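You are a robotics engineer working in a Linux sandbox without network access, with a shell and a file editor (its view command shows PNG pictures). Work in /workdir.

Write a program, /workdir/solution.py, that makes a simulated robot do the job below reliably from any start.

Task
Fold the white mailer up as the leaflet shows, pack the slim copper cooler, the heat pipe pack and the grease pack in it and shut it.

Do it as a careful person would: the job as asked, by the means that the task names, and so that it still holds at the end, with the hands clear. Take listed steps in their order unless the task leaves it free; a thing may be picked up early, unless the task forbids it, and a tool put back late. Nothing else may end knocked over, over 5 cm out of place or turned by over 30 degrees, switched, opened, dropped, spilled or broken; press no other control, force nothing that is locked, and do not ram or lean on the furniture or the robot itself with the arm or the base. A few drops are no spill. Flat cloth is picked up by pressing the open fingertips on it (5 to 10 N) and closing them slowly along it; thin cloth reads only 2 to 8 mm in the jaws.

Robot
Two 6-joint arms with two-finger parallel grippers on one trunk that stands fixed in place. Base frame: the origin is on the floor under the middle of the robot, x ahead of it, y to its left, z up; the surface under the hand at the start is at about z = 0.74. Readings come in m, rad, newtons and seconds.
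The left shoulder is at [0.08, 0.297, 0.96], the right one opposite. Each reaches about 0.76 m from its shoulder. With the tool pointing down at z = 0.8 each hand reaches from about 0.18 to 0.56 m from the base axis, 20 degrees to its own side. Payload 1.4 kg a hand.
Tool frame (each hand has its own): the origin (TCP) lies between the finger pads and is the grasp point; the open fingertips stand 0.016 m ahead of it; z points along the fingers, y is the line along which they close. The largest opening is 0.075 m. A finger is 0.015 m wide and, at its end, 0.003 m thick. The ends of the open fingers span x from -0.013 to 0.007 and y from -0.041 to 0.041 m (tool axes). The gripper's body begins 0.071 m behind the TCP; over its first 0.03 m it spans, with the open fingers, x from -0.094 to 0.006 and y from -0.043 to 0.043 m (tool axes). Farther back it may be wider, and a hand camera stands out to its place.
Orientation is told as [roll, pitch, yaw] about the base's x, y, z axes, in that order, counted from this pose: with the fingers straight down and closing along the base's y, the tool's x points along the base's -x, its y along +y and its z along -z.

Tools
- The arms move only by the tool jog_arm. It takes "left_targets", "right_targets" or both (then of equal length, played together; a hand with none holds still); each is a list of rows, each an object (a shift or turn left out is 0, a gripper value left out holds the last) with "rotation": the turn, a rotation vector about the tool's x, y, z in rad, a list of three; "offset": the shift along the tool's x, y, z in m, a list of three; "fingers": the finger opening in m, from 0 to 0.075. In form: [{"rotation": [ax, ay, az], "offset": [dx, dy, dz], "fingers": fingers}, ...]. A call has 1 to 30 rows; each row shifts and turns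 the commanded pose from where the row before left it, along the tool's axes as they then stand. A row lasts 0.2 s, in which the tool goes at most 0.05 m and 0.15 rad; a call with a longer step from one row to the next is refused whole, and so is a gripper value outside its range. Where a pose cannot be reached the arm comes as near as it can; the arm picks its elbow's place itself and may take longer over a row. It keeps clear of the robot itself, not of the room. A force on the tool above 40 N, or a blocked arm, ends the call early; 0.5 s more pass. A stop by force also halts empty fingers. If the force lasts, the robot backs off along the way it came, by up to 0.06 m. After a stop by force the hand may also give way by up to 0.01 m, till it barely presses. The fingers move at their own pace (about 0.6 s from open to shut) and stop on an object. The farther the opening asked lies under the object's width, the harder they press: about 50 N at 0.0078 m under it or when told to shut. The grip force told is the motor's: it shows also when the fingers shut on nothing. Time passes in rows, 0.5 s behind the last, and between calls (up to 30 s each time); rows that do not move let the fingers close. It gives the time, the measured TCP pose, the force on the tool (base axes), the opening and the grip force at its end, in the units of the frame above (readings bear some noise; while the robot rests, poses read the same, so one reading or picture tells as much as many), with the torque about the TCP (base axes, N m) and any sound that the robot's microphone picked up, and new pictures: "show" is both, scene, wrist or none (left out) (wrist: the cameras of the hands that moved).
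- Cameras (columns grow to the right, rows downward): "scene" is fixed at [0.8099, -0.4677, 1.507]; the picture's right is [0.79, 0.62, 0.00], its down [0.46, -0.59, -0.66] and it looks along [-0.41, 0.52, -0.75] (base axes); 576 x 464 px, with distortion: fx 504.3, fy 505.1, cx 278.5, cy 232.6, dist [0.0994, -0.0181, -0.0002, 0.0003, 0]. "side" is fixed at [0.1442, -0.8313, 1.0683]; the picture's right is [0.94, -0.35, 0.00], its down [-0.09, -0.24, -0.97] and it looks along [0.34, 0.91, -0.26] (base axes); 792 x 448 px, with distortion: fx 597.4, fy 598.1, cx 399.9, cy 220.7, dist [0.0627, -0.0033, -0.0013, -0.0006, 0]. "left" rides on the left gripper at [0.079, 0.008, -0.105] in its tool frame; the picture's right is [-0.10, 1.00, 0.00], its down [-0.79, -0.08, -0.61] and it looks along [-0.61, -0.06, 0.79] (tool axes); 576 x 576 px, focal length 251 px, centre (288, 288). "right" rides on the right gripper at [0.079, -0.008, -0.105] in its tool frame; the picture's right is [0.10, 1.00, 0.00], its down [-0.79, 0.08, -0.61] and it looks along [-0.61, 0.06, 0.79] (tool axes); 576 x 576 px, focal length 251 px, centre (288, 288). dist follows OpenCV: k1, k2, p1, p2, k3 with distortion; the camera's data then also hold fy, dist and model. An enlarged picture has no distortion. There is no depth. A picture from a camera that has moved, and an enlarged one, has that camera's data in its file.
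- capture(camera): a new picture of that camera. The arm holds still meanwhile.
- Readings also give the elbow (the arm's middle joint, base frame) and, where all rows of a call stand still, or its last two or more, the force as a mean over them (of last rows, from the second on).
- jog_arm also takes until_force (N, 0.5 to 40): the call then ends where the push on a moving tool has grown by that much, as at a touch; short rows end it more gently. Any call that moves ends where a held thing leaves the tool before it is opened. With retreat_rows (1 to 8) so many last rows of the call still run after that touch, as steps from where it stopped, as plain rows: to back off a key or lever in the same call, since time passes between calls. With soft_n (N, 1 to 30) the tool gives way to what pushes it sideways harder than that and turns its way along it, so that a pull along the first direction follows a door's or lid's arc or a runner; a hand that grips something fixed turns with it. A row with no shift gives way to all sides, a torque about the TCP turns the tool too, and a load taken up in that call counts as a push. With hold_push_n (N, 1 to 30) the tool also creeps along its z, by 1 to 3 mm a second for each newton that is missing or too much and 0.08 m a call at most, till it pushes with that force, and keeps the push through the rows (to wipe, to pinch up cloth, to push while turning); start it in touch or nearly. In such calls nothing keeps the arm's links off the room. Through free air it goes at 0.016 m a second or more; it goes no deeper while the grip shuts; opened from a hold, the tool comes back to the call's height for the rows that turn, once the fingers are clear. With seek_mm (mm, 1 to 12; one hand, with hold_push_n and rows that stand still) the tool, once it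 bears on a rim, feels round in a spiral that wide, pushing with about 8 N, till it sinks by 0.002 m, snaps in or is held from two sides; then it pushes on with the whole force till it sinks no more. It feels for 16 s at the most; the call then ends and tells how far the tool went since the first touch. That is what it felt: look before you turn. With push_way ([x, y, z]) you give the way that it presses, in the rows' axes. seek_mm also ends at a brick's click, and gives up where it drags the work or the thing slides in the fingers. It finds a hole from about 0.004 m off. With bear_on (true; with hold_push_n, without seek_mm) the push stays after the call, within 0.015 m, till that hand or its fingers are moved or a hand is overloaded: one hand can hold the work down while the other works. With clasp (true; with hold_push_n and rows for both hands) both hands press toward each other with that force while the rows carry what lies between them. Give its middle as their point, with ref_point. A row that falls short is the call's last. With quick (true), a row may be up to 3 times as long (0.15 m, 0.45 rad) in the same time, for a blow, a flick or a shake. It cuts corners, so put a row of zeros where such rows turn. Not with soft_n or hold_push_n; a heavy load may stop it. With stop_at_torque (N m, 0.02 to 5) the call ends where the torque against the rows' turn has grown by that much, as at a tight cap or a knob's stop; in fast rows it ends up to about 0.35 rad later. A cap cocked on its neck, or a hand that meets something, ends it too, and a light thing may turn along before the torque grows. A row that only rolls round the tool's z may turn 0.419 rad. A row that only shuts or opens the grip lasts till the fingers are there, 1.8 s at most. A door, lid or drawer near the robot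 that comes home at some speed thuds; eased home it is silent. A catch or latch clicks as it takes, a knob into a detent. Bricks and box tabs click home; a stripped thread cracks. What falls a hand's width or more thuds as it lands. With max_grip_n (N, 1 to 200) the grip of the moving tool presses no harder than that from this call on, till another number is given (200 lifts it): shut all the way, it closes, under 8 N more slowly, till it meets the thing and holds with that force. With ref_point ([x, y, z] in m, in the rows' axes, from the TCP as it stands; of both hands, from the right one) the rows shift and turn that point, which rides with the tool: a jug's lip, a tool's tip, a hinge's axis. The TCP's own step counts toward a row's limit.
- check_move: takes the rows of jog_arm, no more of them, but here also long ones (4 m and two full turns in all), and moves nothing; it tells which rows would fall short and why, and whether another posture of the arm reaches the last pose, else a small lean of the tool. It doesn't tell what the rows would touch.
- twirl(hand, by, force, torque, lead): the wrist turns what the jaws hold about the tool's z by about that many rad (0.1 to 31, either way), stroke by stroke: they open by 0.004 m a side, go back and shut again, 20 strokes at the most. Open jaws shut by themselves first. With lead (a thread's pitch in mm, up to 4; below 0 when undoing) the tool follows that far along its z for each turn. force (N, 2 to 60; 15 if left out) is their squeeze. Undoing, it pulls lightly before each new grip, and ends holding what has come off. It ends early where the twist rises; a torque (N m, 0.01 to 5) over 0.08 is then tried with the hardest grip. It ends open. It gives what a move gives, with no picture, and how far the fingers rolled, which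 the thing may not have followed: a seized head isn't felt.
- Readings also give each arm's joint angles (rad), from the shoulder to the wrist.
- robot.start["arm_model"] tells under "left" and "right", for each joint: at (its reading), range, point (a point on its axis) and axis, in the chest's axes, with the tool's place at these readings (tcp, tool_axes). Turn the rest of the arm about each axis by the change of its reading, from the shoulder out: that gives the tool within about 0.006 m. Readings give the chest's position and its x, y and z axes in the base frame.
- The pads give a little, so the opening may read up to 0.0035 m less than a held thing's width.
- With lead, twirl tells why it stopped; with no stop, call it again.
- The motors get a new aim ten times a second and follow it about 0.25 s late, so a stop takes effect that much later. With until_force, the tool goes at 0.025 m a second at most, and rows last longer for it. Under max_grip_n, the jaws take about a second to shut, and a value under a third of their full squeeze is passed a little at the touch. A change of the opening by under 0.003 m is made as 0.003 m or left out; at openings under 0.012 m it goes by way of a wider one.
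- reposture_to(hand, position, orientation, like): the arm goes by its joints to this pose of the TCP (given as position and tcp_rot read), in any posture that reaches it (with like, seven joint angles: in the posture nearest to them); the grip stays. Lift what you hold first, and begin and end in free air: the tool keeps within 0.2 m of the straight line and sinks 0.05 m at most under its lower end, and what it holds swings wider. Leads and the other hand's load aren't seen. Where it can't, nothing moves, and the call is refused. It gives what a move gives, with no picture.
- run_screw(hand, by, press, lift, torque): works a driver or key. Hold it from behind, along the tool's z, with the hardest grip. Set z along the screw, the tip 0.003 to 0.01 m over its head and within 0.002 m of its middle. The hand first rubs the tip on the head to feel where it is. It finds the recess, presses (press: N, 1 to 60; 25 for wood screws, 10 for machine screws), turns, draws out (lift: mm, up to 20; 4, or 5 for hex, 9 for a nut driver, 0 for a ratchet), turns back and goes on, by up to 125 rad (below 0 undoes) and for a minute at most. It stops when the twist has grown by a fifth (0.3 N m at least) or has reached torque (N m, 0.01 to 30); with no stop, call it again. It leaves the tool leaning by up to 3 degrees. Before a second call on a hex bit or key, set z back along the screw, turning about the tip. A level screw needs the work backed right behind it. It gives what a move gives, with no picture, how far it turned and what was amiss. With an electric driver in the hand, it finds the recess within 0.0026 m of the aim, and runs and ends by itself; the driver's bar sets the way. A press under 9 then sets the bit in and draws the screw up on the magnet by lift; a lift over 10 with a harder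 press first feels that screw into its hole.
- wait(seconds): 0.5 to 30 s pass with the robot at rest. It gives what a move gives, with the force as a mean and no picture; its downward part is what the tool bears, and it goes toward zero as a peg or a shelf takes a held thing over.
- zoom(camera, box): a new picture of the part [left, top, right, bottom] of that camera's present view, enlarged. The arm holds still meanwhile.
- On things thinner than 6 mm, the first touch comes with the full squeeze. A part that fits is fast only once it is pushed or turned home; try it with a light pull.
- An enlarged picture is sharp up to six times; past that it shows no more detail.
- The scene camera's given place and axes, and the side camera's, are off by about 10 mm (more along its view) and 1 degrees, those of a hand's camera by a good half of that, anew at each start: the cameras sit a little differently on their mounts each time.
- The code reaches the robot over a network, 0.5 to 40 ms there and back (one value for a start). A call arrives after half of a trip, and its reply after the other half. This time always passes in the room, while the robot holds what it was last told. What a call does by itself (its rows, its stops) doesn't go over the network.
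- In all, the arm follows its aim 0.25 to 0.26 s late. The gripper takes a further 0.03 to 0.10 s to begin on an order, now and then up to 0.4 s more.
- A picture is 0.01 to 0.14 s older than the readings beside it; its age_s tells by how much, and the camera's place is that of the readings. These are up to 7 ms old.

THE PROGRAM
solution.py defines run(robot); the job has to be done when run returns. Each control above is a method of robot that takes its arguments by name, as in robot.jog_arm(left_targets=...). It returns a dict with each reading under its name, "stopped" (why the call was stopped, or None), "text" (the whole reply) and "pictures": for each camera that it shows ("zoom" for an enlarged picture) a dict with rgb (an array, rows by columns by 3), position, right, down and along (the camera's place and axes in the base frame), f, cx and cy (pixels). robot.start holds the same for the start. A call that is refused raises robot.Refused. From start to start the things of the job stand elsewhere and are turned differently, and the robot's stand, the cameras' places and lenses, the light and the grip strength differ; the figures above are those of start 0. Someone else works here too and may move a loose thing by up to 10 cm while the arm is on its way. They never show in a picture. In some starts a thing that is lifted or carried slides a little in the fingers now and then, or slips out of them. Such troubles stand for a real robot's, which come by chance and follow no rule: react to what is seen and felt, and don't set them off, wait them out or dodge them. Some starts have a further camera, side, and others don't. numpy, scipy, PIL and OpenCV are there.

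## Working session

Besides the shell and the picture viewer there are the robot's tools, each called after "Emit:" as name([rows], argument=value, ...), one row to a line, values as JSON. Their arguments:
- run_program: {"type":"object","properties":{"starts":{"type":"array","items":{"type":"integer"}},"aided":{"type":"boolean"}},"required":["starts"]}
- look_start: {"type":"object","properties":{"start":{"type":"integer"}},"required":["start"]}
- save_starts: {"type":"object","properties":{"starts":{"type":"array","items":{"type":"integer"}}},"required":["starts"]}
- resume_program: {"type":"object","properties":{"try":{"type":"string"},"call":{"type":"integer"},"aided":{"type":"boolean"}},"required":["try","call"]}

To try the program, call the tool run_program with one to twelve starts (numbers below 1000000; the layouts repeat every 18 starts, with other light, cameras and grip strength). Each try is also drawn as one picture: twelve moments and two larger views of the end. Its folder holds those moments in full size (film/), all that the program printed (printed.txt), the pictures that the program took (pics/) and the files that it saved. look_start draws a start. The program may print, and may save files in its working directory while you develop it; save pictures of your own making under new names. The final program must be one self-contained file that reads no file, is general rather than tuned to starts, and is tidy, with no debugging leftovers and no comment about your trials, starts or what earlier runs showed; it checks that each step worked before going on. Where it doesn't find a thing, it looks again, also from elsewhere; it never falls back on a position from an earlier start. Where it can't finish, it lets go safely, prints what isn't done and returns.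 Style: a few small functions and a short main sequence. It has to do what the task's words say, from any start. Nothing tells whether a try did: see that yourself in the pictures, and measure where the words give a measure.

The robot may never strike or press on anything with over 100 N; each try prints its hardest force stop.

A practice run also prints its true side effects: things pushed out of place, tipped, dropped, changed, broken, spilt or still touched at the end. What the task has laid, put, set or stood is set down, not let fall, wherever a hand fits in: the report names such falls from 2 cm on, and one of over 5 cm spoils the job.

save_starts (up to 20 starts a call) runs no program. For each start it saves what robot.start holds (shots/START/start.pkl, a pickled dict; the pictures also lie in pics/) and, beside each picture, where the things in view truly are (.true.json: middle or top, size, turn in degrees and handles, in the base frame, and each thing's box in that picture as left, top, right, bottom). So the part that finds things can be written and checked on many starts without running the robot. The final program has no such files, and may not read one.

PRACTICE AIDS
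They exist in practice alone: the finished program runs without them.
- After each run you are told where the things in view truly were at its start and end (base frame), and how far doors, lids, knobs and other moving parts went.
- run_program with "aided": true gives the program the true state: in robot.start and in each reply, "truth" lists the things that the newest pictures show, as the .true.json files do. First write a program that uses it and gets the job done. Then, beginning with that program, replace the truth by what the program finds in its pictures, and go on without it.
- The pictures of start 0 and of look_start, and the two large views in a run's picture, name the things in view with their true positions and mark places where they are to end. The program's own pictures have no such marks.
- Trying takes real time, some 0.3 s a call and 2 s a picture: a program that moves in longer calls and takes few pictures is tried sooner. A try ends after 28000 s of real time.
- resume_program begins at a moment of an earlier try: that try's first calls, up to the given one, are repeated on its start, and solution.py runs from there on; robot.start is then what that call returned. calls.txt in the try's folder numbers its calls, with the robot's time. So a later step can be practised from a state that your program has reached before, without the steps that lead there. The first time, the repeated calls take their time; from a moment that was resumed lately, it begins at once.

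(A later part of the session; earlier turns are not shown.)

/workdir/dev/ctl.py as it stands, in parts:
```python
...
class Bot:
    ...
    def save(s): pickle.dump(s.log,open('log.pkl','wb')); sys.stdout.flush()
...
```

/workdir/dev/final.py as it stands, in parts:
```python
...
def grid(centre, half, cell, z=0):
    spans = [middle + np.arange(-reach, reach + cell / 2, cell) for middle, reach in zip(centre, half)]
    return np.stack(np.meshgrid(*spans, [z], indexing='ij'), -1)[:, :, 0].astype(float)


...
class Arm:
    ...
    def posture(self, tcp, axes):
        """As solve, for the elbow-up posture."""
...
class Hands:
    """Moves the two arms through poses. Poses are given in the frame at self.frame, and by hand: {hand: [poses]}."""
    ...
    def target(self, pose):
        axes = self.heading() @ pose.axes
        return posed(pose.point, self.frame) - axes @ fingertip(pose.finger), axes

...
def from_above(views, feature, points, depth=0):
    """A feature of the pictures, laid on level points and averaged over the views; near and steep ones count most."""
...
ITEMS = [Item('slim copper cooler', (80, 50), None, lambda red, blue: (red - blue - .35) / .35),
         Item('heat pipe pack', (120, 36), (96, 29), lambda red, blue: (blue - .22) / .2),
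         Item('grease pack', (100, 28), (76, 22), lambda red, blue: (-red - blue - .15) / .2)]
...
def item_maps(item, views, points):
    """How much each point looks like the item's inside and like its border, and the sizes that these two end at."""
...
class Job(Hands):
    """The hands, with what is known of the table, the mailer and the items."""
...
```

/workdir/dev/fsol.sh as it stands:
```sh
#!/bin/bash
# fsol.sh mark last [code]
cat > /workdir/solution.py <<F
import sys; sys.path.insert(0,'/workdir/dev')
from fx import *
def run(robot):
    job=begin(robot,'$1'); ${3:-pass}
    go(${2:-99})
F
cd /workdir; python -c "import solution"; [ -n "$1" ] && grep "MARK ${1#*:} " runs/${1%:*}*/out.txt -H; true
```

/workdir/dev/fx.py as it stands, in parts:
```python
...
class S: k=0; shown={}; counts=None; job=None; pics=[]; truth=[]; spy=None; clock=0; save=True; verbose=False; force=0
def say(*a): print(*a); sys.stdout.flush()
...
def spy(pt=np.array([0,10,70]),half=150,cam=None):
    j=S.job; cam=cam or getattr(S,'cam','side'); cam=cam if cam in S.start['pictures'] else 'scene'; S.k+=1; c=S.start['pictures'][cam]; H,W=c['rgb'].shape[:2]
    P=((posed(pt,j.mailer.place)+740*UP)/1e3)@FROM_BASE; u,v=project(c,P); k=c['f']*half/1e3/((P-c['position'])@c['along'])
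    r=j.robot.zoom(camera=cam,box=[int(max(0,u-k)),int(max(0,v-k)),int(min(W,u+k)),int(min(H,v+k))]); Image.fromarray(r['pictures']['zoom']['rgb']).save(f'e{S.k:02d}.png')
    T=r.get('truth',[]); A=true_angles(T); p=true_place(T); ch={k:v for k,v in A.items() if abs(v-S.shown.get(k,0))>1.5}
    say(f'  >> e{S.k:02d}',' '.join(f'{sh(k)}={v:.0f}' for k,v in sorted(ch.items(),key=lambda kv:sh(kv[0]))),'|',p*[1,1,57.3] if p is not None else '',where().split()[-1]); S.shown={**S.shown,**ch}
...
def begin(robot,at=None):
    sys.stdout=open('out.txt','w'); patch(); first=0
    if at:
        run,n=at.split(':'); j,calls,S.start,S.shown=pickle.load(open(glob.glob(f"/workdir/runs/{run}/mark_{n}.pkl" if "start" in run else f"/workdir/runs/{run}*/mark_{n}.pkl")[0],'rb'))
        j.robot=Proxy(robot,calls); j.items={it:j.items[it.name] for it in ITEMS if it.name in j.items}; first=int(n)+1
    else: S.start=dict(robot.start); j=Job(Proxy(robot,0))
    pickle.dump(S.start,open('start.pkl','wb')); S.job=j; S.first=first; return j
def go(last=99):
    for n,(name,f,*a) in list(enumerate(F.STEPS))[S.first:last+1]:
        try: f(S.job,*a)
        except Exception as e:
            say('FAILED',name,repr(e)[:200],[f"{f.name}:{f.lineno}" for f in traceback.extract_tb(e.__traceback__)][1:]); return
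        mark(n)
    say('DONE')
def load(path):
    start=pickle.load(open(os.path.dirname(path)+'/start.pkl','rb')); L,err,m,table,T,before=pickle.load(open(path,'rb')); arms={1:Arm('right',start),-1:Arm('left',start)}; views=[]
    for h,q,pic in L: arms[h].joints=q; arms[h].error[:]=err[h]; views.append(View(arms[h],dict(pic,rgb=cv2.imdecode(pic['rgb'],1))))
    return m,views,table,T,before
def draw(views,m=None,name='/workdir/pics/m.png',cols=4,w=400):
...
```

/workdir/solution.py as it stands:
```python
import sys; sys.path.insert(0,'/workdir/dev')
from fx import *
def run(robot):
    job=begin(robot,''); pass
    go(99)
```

```bash
cd /workdir; grep -E "STOP|TROUBLE" runs/091_start*/out.txt | cut -c1-420; sed -n '1462,1476p;1500,1514p' dev/final.py; ls runs/091_start4 runs/091_start4/film; sed -n '1,3p;985,1030p' runs/091_start4/calls.txt | cut -c1-150
```

```text
runs/091_start3/out.txt:   STOP stopped in row 13 (left hand): the held thing left the tool; the commanded pose is now the measured one <fold_left_side:1388 roll_side:1365> [1.0, -0.6, 1.2] [-0.7, -1.2, 3.5]
runs/091_start3/out.txt:   STOP stopped in row 16 (left hand): the force on the tool passed its limit at 77 N (the readings are from after the stop); the commanded pose is now the me <fold_flap:1476 work_at:1130 action:1467> [0.4, 0.5, 3.7] [0.9, 1.1, -0.9]
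runs/091_start3/out.txt:   TROUBLE ('stopped in row 16 (left hand): the force on the tool passed its limit at 77 N (the readings are from after the stop); the commanded pose is now the measured one',) <fold_flap:1476 work_at:1130 action:1467 after_stop:411>
runs/091_start3/out.txt:   TROUBLE ('the jaws missed the card',) <fold_flap:1476 work_at:1130 action:1468 pinch:1276>
runs/091_start3/out.txt:   TROUBLE ("left hand would fall short: row 6 (row 6: the arm would meet the robot's body; short by 0.019 m and 0.052 rad; no clear posture reaches the last pose from here; it does with the tool turned by [-0.2 <shut:1514 work_at:1130 action:1501 hold_rim:1417>
runs/091_start3/out.txt:   TROUBLE ("left hand would fall short: row 6 (row 6: the arm would meet the robot's body; short by 0.011 m and 0.035 rad; no clear posture reaches the last pose from here; it does with the tool turned by [-0.2 <shut:1514 work_at:1130 action:1501 hold_rim:1417>
runs/091_start3/out.txt:   TROUBLE ("left hand would fall short: row 6 (row 6: the arm would meet the robot's body; short by 0.003 m and 0.017 rad; no clear posture reaches the last pose from here; it does with the tool turned by [-0.2 <shut:1514 work_at:1130 action:1501 hold_rim:1417>
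runs/091_start3/out.txt:   TROUBLE ('the card would not stay folded',) <shut:1514 work_at:1140>
runs/091_start4/out.txt:   STOP stopped in row 2 (right hand): the arm was blocked; the commanded pose is now the measured one <shut:1514 work_at:1130 action:1506> [-1.8, 2.1, 4.0] [3.1, -0.6, 1.9]
runs/091_start4/out.txt:   TROUBLE ('stopped in row 2 (right hand): the arm was blocked; the commanded pose is now the measured one',) <shut:1514 work_at:1130 action:1506 after_stop:411>
    def action():
        lid, flap = job.mailer['lid'], job.mailer['flap']
        start, free = on_flap(lid, flap, 44), on_flap(-44, 59, 44)
        hold_rim(job, 1, on_rim(1))
        job.swing({-1: [shifted(start, [-110, -35, 25]), drawn_back(start, 45)]}, settle=1)
        job.move({-1: [start]}, 12)
        pinch(job, -1, start)
        bend([(lid, flap), (lid, flap + 25), (-80, 105)], 14)
        job.wait(4)
        bend([(-80, 105), (-44, 59)], 20)
        job.move({-1: [free, free, drawn_back(free, 45), shifted(free, [-120, -60, 40])]}, 25)
        job.mailer['lid'], job.mailer['flap'] = -42, 58
        leave_rim(job, 1, on_rim(1))

    work_at(job, 'flap', 45, action, LID_AND_FLAP)
        start = hooking(lid, flap, 24, 0, 20 * (lid > 0))
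        hold_rim(job, -1, rim, [shifted(drawn_back(start, 45), [120, -30, 20]), drawn_back(start, 45)])
        job.move({1: [start]}, 12, settle=1)
        stops = [(lid, flap, 10, 0)] + [stop for stop in TUCK if stop[0] > min(lid + 4, 40)]
        poses = [hooking(*stand) for a, b in zip(stops, stops[1:]) for stand in np.linspace(a, b, 4)[1:]]
        poses += [on_lid(72, poses[-1].grip + 12, 22, 4), on_lid(75, 70, 14, 4), on_lid(82, press=4)]
        job.track([{1: [pose]} for pose in poses], gain=.8, loose=X)
        leave_rim(job, -1, rim)
        job.move({1: [on_lid(92, press=9)]}, 6)
        job.wait(8)
        job.move({1: [on_lid(90, gap=height) for height in (0, 30, 150)]}, 15)
        job.mailer['lid'], job.mailer['flap'] = 90, 90

    inspect(job)
    work_at(job, 'lid', 86, action, LID_AND_FLAP)
runs/091_start4:
calls.txt
film
film.png
mark_0.pkl
mark_1.pkl
mark_10.pkl
mark_11.pkl
mark_12.pkl
mark_13.pkl
mark_14.pkl
mark_15.pkl
mark_16.pkl
mark_2.pkl
mark_3.pkl
mark_4.pkl
mark_5.pkl
mark_6.pkl
mark_7.pkl
mark_8.pkl
mark_9.pkl
n01_survey.pkl
n02_find.pkl
n03_survey.pkl
n04_inspect.pkl
n05_inspect.pkl
n06_inspect.pkl
n07_inspect.pkl
n08_inspect.pkl
n09_inspect.pkl
n10_inspect.pkl
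n11_inspect.pkl
n12_inspect.pkl
n13_inspect.pkl
n14_inspect.pkl
n15_inspect.pkl
n16_inspect.pkl
n17_inspect.pkl
n18_inspect.pkl
n19_inspect.pkl
n20_find.pkl
n21_find.pkl
n22_find.pkl
n23_find.pkl
n24_find.pkl
n25_find.pkl
n26_find.pkl
n27_find.pkl
n28_find.pkl
n29_find.pkl
n30_find.pkl
n31_find.pkl
n32_find.pkl
n33_find.pkl
n34_find.pkl
n35_inspect.pkl
n36_inspect.pkl
n37_inspect.pkl
out.txt
pics
printed.txt
solution.py
start.pkl

runs/091_start4/film:
00_0s.png
01_40s.png
02_80s.png
03_118s.png
04_176s.png
05_250s.png
06_386s.png
07_534s.png
08_696s.png
09_814s.png
10_952s.png
11_1094s.png
1 0.1 s check_move
2 3.2 s jog_arm
3 4.2 s wait
985 950.1 s jog_arm
986 950.1 s check_move
987 951.6 s jog_arm
988 951.6 s check_move
989 952.3 s jog_arm
990 952.3 s check_move
991 953.6 s jog_arm
992 953.6 s check_move
993 954.8 s jog_arm
994 954.8 s check_move
995 955.9 s jog_arm
996 955.9 s check_move
997 957.0 s jog_arm
998 957.0 s check_move
999 958.1 s jog_arm
1000 958.1 s check_move
1001 959.2 s jog_arm
1002 959.3 s check_move
1003 960.4 s jog_arm
1004 960.4 s check_move
1005 961.5 s jog_arm
1006 961.5 s check_move
1007 962.6 s jog_arm
1008 962.6 s check_move
1009 963.5 s jog_arm
1010 963.5 s check_move
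1011 964.5 s jog_arm
1012 964.5 s check_move
1013 965.4 s jog_arm
1014 965.4 s check_move
1015 966.5 s jog_arm
1016 966.5 s check_move
1017 967.9 s jog_arm
1018 967.9 s check_move
1019 968.9 s jog_arm
1020 968.9 s check_move
1021 969.8 s jog_arm
1022 969.8 s check_move
1023 970.7 s jog_arm
1024 970.7 s check_move
1025 971.6 s jog_arm
1026 971.6 s check_move
1027 973.5 s jog_arm
1028 973.6 s check_move
1029 975.3 s jog_arm
1030 975.3 s check_move
```

View /workdir/runs/091_start4/film.png

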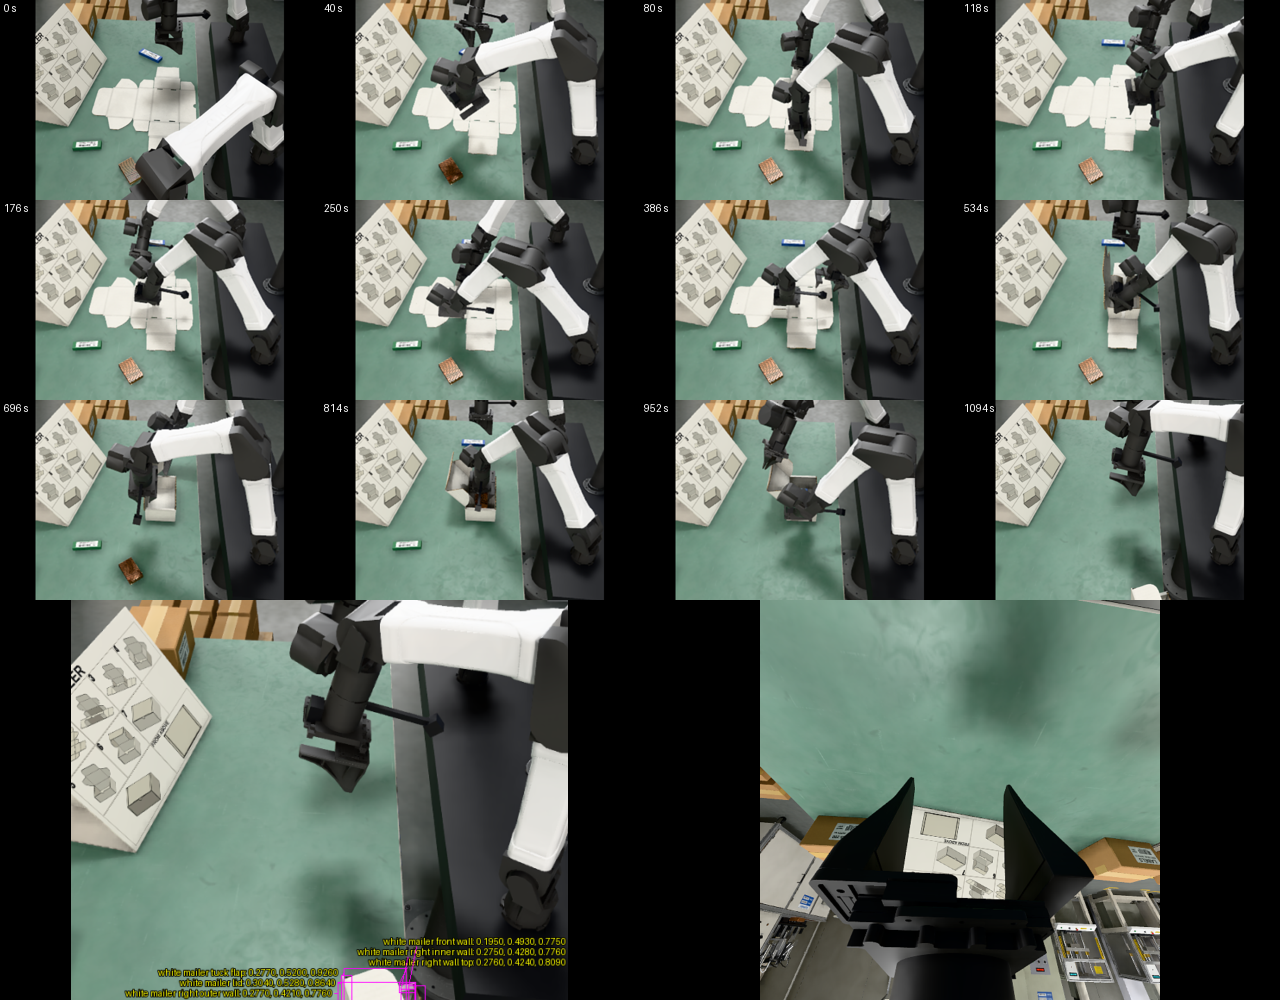

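```bash
cd /workdir/dev; cat sm.sh show.sh mont.py; ./fsol.sh 091_start4:15 99 "S.verbose=True; S.spy=['shut']; F.Job.withdraw=lambda s:1/0"
```

```text
#!/bin/bash
# summary of runs matching $1
for d in /workdir/runs/$1*; do echo "== $(basename $d)"; grep -v "^inspect\|MARK\|^   [a-z ]* [0-9]* \[" $d/out.txt | tr -s ' ' | sed 's/place-true//; s/\[ /[/g; s/ \]/]/g' | cut -c1-${3:-110} | grep -E "${2:-.}"; done
#!/bin/bash
# show.sh cols width
cd /workdir; d=$(ls -dt runs/* | head -1); cd $d; cut -c1-170 out.txt | tail -${3:-80}; python3 ../../dev/mont.py /workdir/pics/m.png ${1:-4} ${2:-400} $(ls e??.png | tail -${4:-30})
import sys
from PIL import Image, ImageDraw
# usage: mont.py out cols width files...
out,cols,w=sys.argv[1],int(sys.argv[2]),int(sys.argv[3]); fs=sys.argv[4:]
ims=[Image.open(f).convert('RGB') for f in fs]
ims=[i.resize((w,int(i.size[1]*w/i.size[0])),Image.LANCZOS) for i in ims]
h=max(i.size[1] for i in ims); rows=(len(ims)+cols-1)//cols
W=Image.new('RGB',(w*cols,h*rows))
for j,i in enumerate(ims):
    ImageDraw.Draw(i).text((3,3),fs[j].split('/')[-1],fill=(255,255,0)); W.paste(i,((j%cols)*w,(j//cols)*h))
W.save(out)
runs/091_start4/out.txt:--- MARK 15 call 964 t 927 F 17 cpu 85 (pack the grease pack)
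```

Emit:
resume_program(try="091_start4", call=964, aided=true)

```text
start 4: the program ran to its end; ended at 977 s after 80 calls; force stops 0; side effects: parcel lid is still touched; parcel flap is still touched; parcel left roll is still touched; picture: runs/092_start4/film.png
truly, at the start (base frame, m): white mailer middle [0.359, 0.013, 0.741], turned -90.0 degrees; slim copper cooler middle [0.464, 0.322, 0.748], turned 128.0 degrees; white mailer inside top [0.363, 0.013, 0.743], turned -90.0 degrees; heat pipe pack middle [0.448, -0.297, 0.748], turned -32.0 degrees; grease pack middle [0.633, 0.233, 0.748], turned -173.0 degrees; white mailer right outer wall middle [0.358, -0.115, 0.741], turned to -0.0 degrees (shut 90.0, open 0.0); white mailer right front ear middle [0.269, -0.101, 0.741], turned to -0.0 degrees (shut 90.0, open 0.0); white mailer right wall top middle [0.358, -0.152, 0.741], turned to 0.0 degrees (shut 90.0, open 0.0); white mailer right inner wall middle [0.358, -0.189, 0.741], turned to 0.0 degrees (shut 90.0, open 0.0); white mailer right back ear middle [0.448, -0.103, 0.741], turned to 0.0 degrees (shut 90.0, open 0.0); white mailer front wall middle [0.269, 0.014, 0.741], turned to 0.0 degrees (shut 90.0, open 0.0); white mailer back wall middle [0.45, 0.012, 0.741], turned to -0.0 degrees (shut 90.0, open 0.0); white mailer right lid wing middle [0.538, -0.096, 0.741], turned to 0.0 degrees (shut 90.0, open 0.0); white mailer left front ear middle [0.271, 0.129, 0.741], turned to -0.0 degrees (shut 90.0, open 0.0); white mailer lid middle [0.539, 0.011, 0.741], turned to -0.0 degrees (shut 90.0, open 0.0); white mailer left outer wall middle [0.361, 0.14, 0.741], turned to -0.0 degrees (shut 90.0, open 0.0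)
truly, at the end (base frame, m): white mailer middle [0.375, 0.006, 0.742], turned -89.0 degrees; slim copper cooler middle [0.37, 0.007, 0.751], turned 91.0 degrees; white mailer inside top [0.379, 0.006, 0.743], turned -89.0 degrees; heat pipe pack middle [0.374, 0.012, 0.767], turned 89.0 degrees; grease pack middle [0.376, 0.019, 0.783], turned 90.0 degrees; white mailer left wall top middle [0.373, 0.096, 0.809], turned to 94.9 degrees (shut 90.0, open 0.0); white mailer tuck flap middle [0.384, 0.006, 0.882], turned to 146.2 degrees (shut 90.0, open 0.0); white mailer left lid wing middle [0.386, 0.093, 0.852], turned to 78.6 degrees (shut 90.0, open 0.0); white mailer lid middle [0.411, 0.007, 0.861], turned to 20.0 degrees (shut 90.0, open 0.0); white mailer left outer wall middle [0.373, 0.1, 0.776], turned to 89.9 degrees (shut 90.0, open 0.0); white mailer left front ear middle [0.341, 0.096, 0.774], turned to 89.5 degrees (shut 90.0, open 0.0); white mailer left inner wall middle [0.373, 0.093, 0.775], turned to 85.4 degrees (shut 90.0, open 0.0); white mailer left back ear middle [0.404, 0.097, 0.774], turned to 89.7 degrees (shut 90.0, open 0.0); white mailer right lid wing middle [0.389, -0.077, 0.852], turned to 87.0 degrees (shut 90.0, open 0.0); white mailer front wall middle [0.318, 0.005, 0.775], turned to 89.4 degrees (shut 90.0, open 0.0); white mailer back wall middle [0.431, 0.007, 0.776], turned to 90.9 degrees (shut 90.0, open 0.0)
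truly, parts that move: white mailer right outer wall turns from 90 (shut) to 0 (open) degrees: -0 at the start, -0 to 90.4 on the way, 89.6 at the end; white mailer right front ear turns from 90 (shut) to 0 (open) degrees: -0 at the start, -69.7 to 152.1 on the way, 89.5 at the end; white mailer right wall top turns from 90 (shut) to 0 (open) degrees: 0 at the start, -0.1 to 94.9 on the way, 93 at the end; white mailer right inner wall turns from 90 (shut) to 0 (open) degrees: 0 at the start, 0 to 109.7 on the way, 86.4 at the end; white mailer right back ear turns from 90 (shut) to 0 (open) degrees: 0 at the start, 0 to 156.9 on the way, 89.5 at the end; white mailer front wall turns from 90 (shut) to 0 (open) degrees: 0 at the start, 0 to 158.6 on the way, 89.4 at the end; white mailer back wall turns from 90 (shut) to 0 (open) degrees: -0 at the start, -0 to 90.9 on the way, 90.9 at the end; white mailer right lid wing turns from 90 (shut) to 0 (open) degrees: 0 at the start, 0 to 150 on the way, 87 at the end
```

```bash
cd /workdir; cd runs/092_start4; sed 's/shut:1514 work_at:1130//' out.txt | tr -s ' ' | cut -c1-120; python3 ../../dev/mont.py /workdir/pics/m.png 5 300 $(ls e??.png | tail -25 | awk 'NR%2==1 || NR>20')
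```

```text
 n01 t=940 inspect at [ -7.2 359.9 1.2] err [ -1.2 -15.1 0.2] w-=81/80 c=117
 L [-88. -12. 72.] e [-2.1 -7.3 -4.4] F [-2. 0. 20.] w 0.0 hold_rim:1417>
 >> e02 B=89 be-=90 | [ -6. 375. 1.] hold_rim:1417>
 R [-20. 135. 200.] e [-1.4 1.7 3.3] F [ 7. -9. -4.] w 5.7 action:1502>
 >> e03 | [ -6. 375. 1.] action:1502>
 R [-20. 105. 199.] e [ 0. -0. -5.6] F [-7. 9. 2.] w 9.3 action:1506>
 >> e04 Fl=66 L=-31 | [ -6. 375. 1.] action:1506>
 R [-20. 88. 199.] e [-1.2 0.4 -3.2] F [-6. 9. 3.] w 12.3 action:1506>
 >> e05 L=-25 | [ -6. 375. 1.] action:1506>
 R [-20. 72. 197.] e [-1.4 2.6 0.6] F [-6. 9. 3.] w 18.2 action:1506>
 >> e06 L=-19 | [ -6. 375. 1.] action:1506>
 R [-20. 51. 194.] e [-2. 3.5 2. ] F [-5. 8. 3.] w 27.2 action:1506>
 >> e07 Fl=69 L=-12 | [ -6. 375. 1.] action:1506>
 R [-20. 31. 188.] e [-1.4 1.5 2.5] F [-4. 8. 4.] w 37.8 action:1506>
 >> e08 Fl=79 L=-2 | [ -6. 375. 1.] action:1506>
 R [-20. 14. 178.] e [-0.8 -3.2 -0.2] F [-5. 6. 4.] w 42.9 action:1506>
 >> e09 Fl=88 L=8 | [ -6. 375. 1.] action:1506>
 R [-20. 3. 170.] e [-0.5 -4.7 -1.4] F [-4. 4. 5.] w 42.9 action:1506>
 >> e10 Fl=93 L=17 | [ -6. 375. 1.] action:1506>
 R [-20. -7. 161.] e [-0.6 0.1 2.7] F [-3. 3. 5.] w 39.9 action:1506>
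 >> e11 Fl=96 L=20 | [ -6. 375. 1.] action:1506>
 R [-20. -15. 151.] e [-1. 8.5 7.8] F [-3. 4. 6.] w 36.7 action:1506>
 >> e12 Fl=104 t-=94 | [ -6. 375. 1.] action:1506>
 R [-20. -20. 145.] e [-3.4 5.9 5.6] F [1. 2. 8.] w 36.9 action:1506>
 >> e13 Fl=109 | [ -6. 375. 1.] action:1506>
 R [-20. -24. 138.] e [-5.1 11.2 8. ] F [ 2. 2. 11.] w 37.0 action:1506>
 >> e14 Fl=116 | [ -6. 375. 1.] action:1506>
 R [-20. -27. 131.] e [-7. 14.6 11.6] F [ 3. 3. 12.] w 37.2 action:1506>
 >> e15 Fl=121 | [ -6. 375. 1.] action:1506>
 R [-20. -30. 125.] e [-8.9 18.3 14.5] F [ 5. 3. 14.] w 37.6 action:1506>
 >> e16 Fl=124 | [ -6. 375. 1.] action:1506>
 R [-20. -32. 119.] e [-10.4 20.3 17. ] F [ 4. 5. 15.] w 37.8 action:1506>
 >> e17 Fl=129 | [ -6. 375. 1.] action:1506>
 R [-20. -34. 114.] e [-11.7 23.4 18.8] F [ 5. 5. 18.] w 38.0 action:1506>
 >> e18 Fl=133 i-=86 | [ -6. 375. 1.] action:1506>
 R [-20. -37. 107.] e [-13.5 27. 20. ] F [ 5. 5. 19.] w 38.4 action:1506>
 >> e19 Fl=138 | [ -6. 375. 1.] action:1506>
 R [-20. -40. 100.] e [-15. 30.2 21.2] F [ 6. 6. 19.] w 38.4 action:1506>
 >> e20 Fl=143 | [ -6. 375. 1.] action:1506>
 STOP stopped in row 2 (right hand): the arm was blocked; the commanded pose is now the measured one < action:1506> [-1.
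 TROUBLE ('stopped in row 2 (right hand): the arm was blocked; the commanded pose is now the measured one',) < action:15
FAILED shut the lid ZeroDivisionError('division by zero') ['shut:1514', 'work_at:1132', '<lambda>:4']
```

View /workdir/pics/m.png

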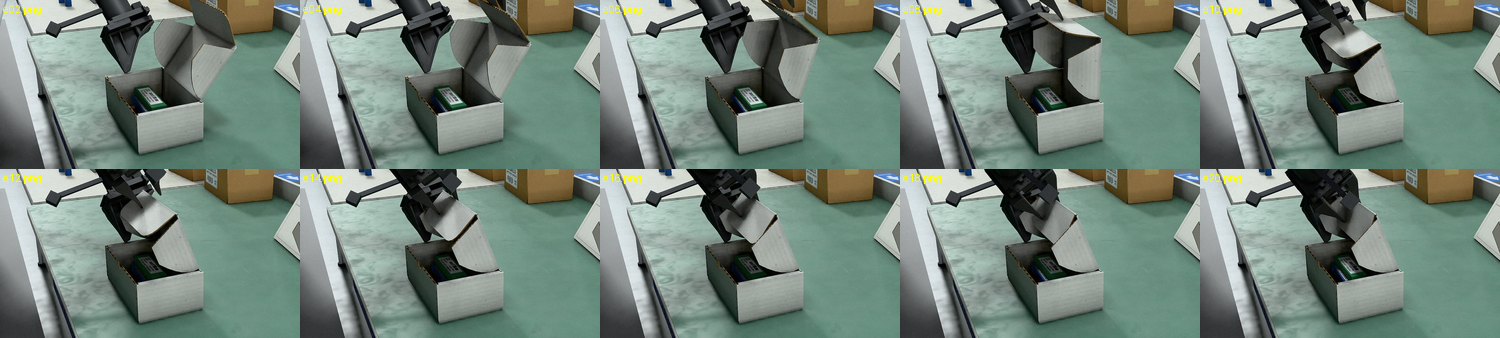

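```bash
cd /workdir/dev; cat > /workdir/solution.py <<'E'
import sys; sys.path.insert(0,'/workdir/dev')
from fx import *
def run(robot):
    job=begin(robot,'091_start4:15'); w=F.Job.withdraw; sw=F.Hands.swing
    def swing(s,p,*a,**k):
        say('swing',{h:np.degrees([s.arms[h].goal,s.arms[h].posture(*s.target(q[-1]))[0]]).round().tolist() for h,q in p.items()}); sw(s,p,*a,**k); spy(half=250)
    def wd(s):
        S.verbose=True; S.spy=['withdraw']; F.Hands.swing=swing; spy(); w(s); 1/0
    F.Job.withdraw=wd
    go()
E
```

```text
(no output)
```

Emit:
resume_program(try="091_start4", call=964, aided=true)

```text
start 4: the program ran to its end; ended at 985 s after 77 calls; force stops 0; side effects: parcel flap is still touched; picture: runs/093_start4/film.png
truly, at the start (base frame, m): white mailer middle [0.359, 0.013, 0.741], turned -90.0 degrees; slim copper cooler middle [0.464, 0.322, 0.748], turned 128.0 degrees; white mailer inside top [0.363, 0.013, 0.743], turned -90.0 degrees; heat pipe pack middle [0.448, -0.297, 0.748], turned -32.0 degrees; grease pack middle [0.633, 0.233, 0.748], turned -173.0 degrees; white mailer right outer wall middle [0.358, -0.115, 0.741], turned to -0.0 degrees (shut 90.0, open 0.0); white mailer right front ear middle [0.269, -0.101, 0.741], turned to -0.0 degrees (shut 90.0, open 0.0); white mailer right wall top middle [0.358, -0.152, 0.741], turned to 0.0 degrees (shut 90.0, open 0.0); white mailer right inner wall middle [0.358, -0.189, 0.741], turned to 0.0 degrees (shut 90.0, open 0.0); white mailer right back ear middle [0.448, -0.103, 0.741], turned to 0.0 degrees (shut 90.0, open 0.0); white mailer front wall middle [0.269, 0.014, 0.741], turned to 0.0 degrees (shut 90.0, open 0.0); white mailer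 back wall middle [0.45, 0.012, 0.741], turned to -0.0 degrees (shut 90.0, open 0.0); white mailer right lid wing middle [0.538, -0.096, 0.741], turned to 0.0 degrees (shut 90.0, open 0.0); white mailer left front ear middle [0.271, 0.129, 0.741], turned to -0.0 degrees (shut 90.0, open 0.0); white mailer lid middle [0.539, 0.011, 0.741], turned to -0.0 degrees (shut 90.0, open 0.0); white mailer left outer wall middle [0.361, 0.14, 0.741], turned to -0.0 degrees (shut 90.0, open 0.0)
truly, at the end (base frame, m): white mailer middle [0.284, 0.454, 0.819], turned -90.0 degrees; slim copper cooler middle [0.291, 0.422, 0.786], turned 90.0 degrees; white mailer inside top [0.288, 0.453, 0.82], turned -90.0 degrees; heat pipe pack middle [0.285, 0.42, 0.812], turned 95.0 degrees; grease pack middle [0.291, 0.401, 0.813], turned 100.0 degrees; white mailer left lid wing middle [0.315, 0.396, 0.956], turned to 86.5 degrees (shut 90.0, open 0.0); white mailer left wall top middle [0.284, 0.446, 0.932], turned to 88.5 degrees (shut 90.0, open 0.0); white mailer tuck flap middle [0.311, 0.299, 0.919], turned to 77.6 degrees (shut 90.0, open 0.0); white mailer lid middle [0.34, 0.351, 0.886], turned to -1.3 degrees (shut 90.0, open 0.0); white mailer left outer wall middle [0.284, 0.476, 0.917], turned to 89.6 degrees (shut 90.0, open 0.0); white mailer left back ear middle [0.315, 0.476, 0.913], turned to 89.5 degrees (shut 90.0, open 0.0); white mailer left inner wall middle [0.284, 0.472, 0.911], turned to 90.9 degrees (shut 90.0, open 0.0); white mailer left front ear middle [0.252, 0.475, 0.913], turned to 89.5 degrees (shut 90.0, open 0.0); white mailer back wall middle [0.34, 0.426, 0.838], turned to 90.4 degrees (shut 90.0, open 0.0); white mailer front wall middle [0.227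, 0.426, 0.837], turned to 89.4 degrees (shut 90.0, open 0.0); white mailer right lid wing middle [0.315, 0.306, 0.815], turned to 86.2 degrees (shut 90.0, open 0.0)
truly, parts that move: white mailer right outer wall turns from 90 (shut) to 0 (open) degrees: -0 at the start, -0 to 89.6 on the way, 89.6 at the end; white mailer right front ear turns from 90 (shut) to 0 (open) degrees: -0 at the start, -0 to 89.5 on the way, 89.5 at the end; white mailer right wall top turns from 90 (shut) to 0 (open) degrees: 0 at the start, 0 to 93 on the way, 93 at the end; white mailer right inner wall turns from 90 (shut) to 0 (open) degrees: 0 at the start, 0 to 86.4 on the way, 86.4 at the end; white mailer right back ear turns from 90 (shut) to 0 (open) degrees: 0 at the start, 0 to 89.5 on the way, 89.5 at the end; white mailer front wall turns from 90 (shut) to 0 (open) degrees: 0 at the start, 0 to 89.4 on the way, 89.4 at the end; white mailer back wall turns from 90 (shut) to 0 (open) degrees: -0 at the start, -0 to 90.8 on the way, 90.4 at the end; white mailer right lid wing turns from 90 (shut) to 0 (open) degrees: 0 at the start, 0 to 87 on the way, 86.2 at the end
```

```bash
cd /workdir; cd runs/093_start4; sed 's/shut:1514 work_at:1130//' out.txt | tr -s ' ' | cut -c1-160; python3 ../../dev/mont.py /workdir/pics/m.png 3 480 $(ls e??.png)
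```

```text
 n01 t=940 inspect at [ -7. 360.1 1.2] err [ -1. -14.9 0.2] w-=81/80 c=118
 STOP stopped in row 2 (right hand): the arm was blocked; the commanded pose is now the measured one < action:1506> [-0.3, 2.9, 4.0] [2.4, 0.0, 2.6]
 TROUBLE ('stopped in row 2 (right hand): the arm was blocked; the commanded pose is now the measured one',) < action:1506 after_stop:411>
 >> e02 B=91 Fl=146 L=20 be-=90 i-=85 t-=95 w-=78 | [ -6. 375. 1.] work_at:1132>
 R [-40. 377. 136.] e [-0.3 -0.2 -0.1] F [2. 0. 1.] w 60.6 withdraw:814>
 L [-96. 342. 71.] e [6.1 1.1 8.5] F [-1. -0. -4.] w 19.8 withdraw:814>
 >> e03 Fl=132 L=15 t-=93 w-=96 | [ -6. 373. 0.] withdraw:814>
 R [ -8. 338. 192.] e [-1.6 -6.3 -5.4] F [-5. 5. -1.] w 60.4 withdraw:817>
 >> e04 Fl=83 L=5 w-=88 | [ -3. 368. -1.] withdraw:817>
swing {1: [[57.0, 1.0, 123.0, 7.0, 103.0, -42.0], [-23.0, 3.0, 97.0, 77.0, 80.0, -22.0]]}
 >> e05 L=-1 w-=86 | [ -3. 368. -1.] withdraw:818>
 L [-140. 323. 130.] e [ -2.9 -6.1 -10.1] F [ 3. 0. -7.] w 20.1 withdraw:817>
 >> e06 i-=89 t-=90 | [-76. 340. 0.] withdraw:817>
swing {-1: [[8.0, 1.0, 138.0, 12.0, 55.0, 26.0], [-23.0, 2.0, 98.0, 76.0, 80.0, -21.0]]}
 >> e07 Fl=78 | [-454. 284. 0.] withdraw:818>
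FAILED shut the lid ZeroDivisionError('division by zero') ['shut:1514', 'work_at:1132', 'wd:8']
```

View /workdir/pics/m.png

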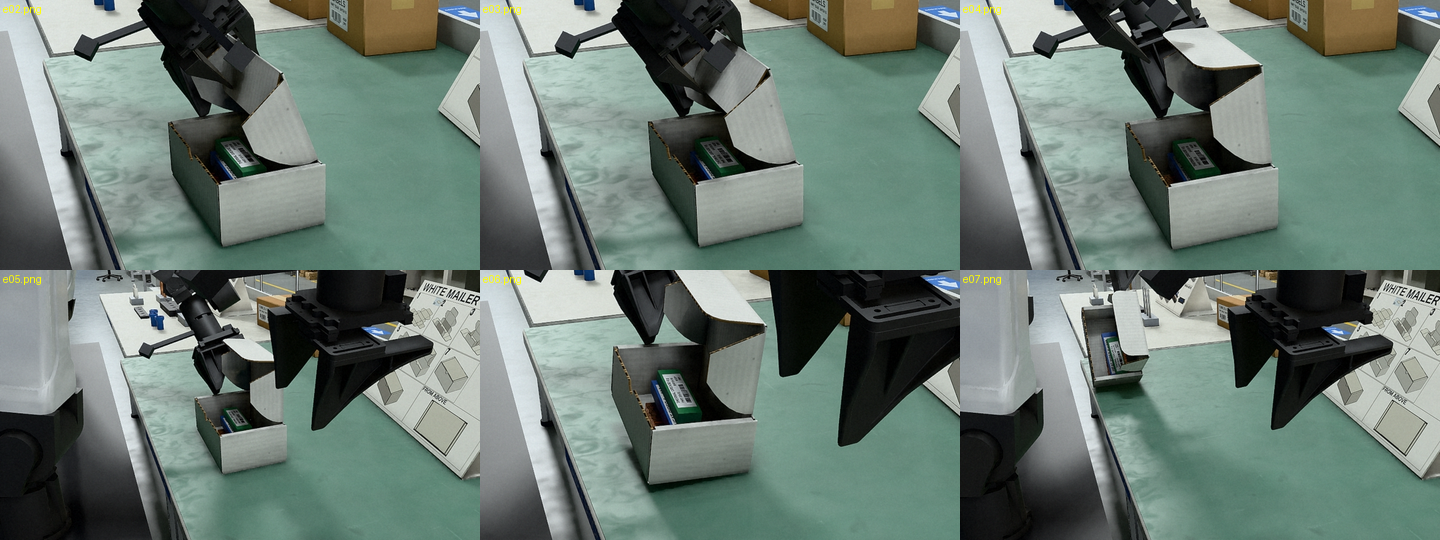

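```bash
cd /workdir/runs/093_start4; python3 -c "
from PIL import Image
f=Image.open('film.png'); a=f.crop((0,600,1280,1000)); b=Image.open('e06.png'); c=Image.open('e07.png'); print(b.size,c.size)
W=Image.new('RGB',(1280,400+420)); W.paste(a,(0,0)); W.paste(b.crop((0,0,b.size[0]*2//3,b.size[1]*2//3)).resize((740,420)),(0,400)); W.paste(c.crop((c.size[0]//6,0,c.size[0]//2,c.size[1]//2)).resize((500,420)),(750,400)); W.save('/workdir/pics/m.png')"
```

```text
(792, 447) (792, 447)
```

View /workdir/pics/m.png

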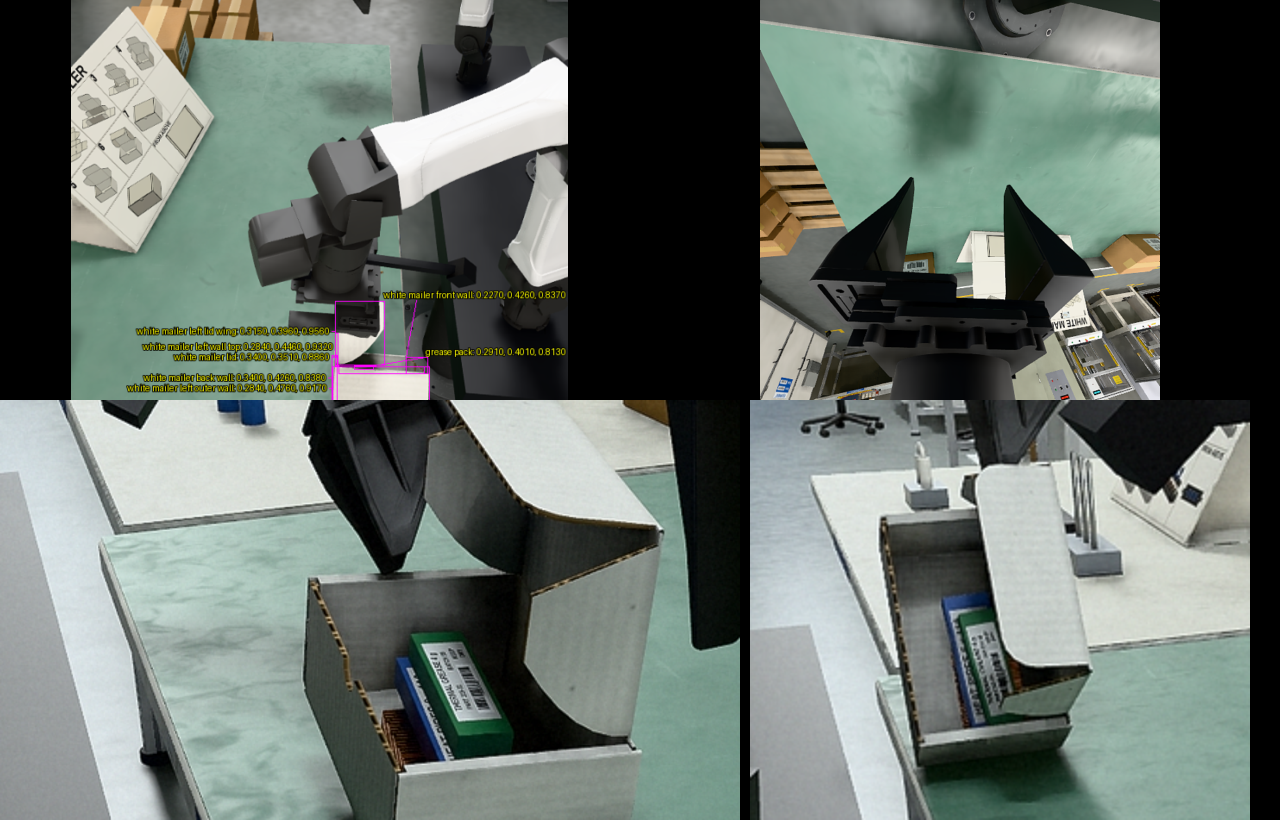

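```bash
cd /workdir/dev; cat > t1.py <<'E'
from fx import *
vs=[]
for n in(25,26,21,23): vs+=load(f'../runs/091_start4/n{n}_find.pkl')[1]
it=ITEMS[2]; T=[]
for v in vs[:2]:
    pts=grid((-235,618),(80,80),1,16); a,b,_=item_maps(it,[v],pts); T+=[np.dstack([a,b,from_above([v],lambda w:w.clear,pts)*.3])]
draw(vs,cols=4,w=380); im=np.array(Image.open('../pics/m.png')); t=np.hstack([cv2.resize((np.rot90(x)*255).astype('u1'),(380,380)) for x in T])
Image.fromarray(np.vstack([im,np.hstack([t,t*0])])).save('../pics/m.png')
E
python t1.py
```

```text
(no output)
```

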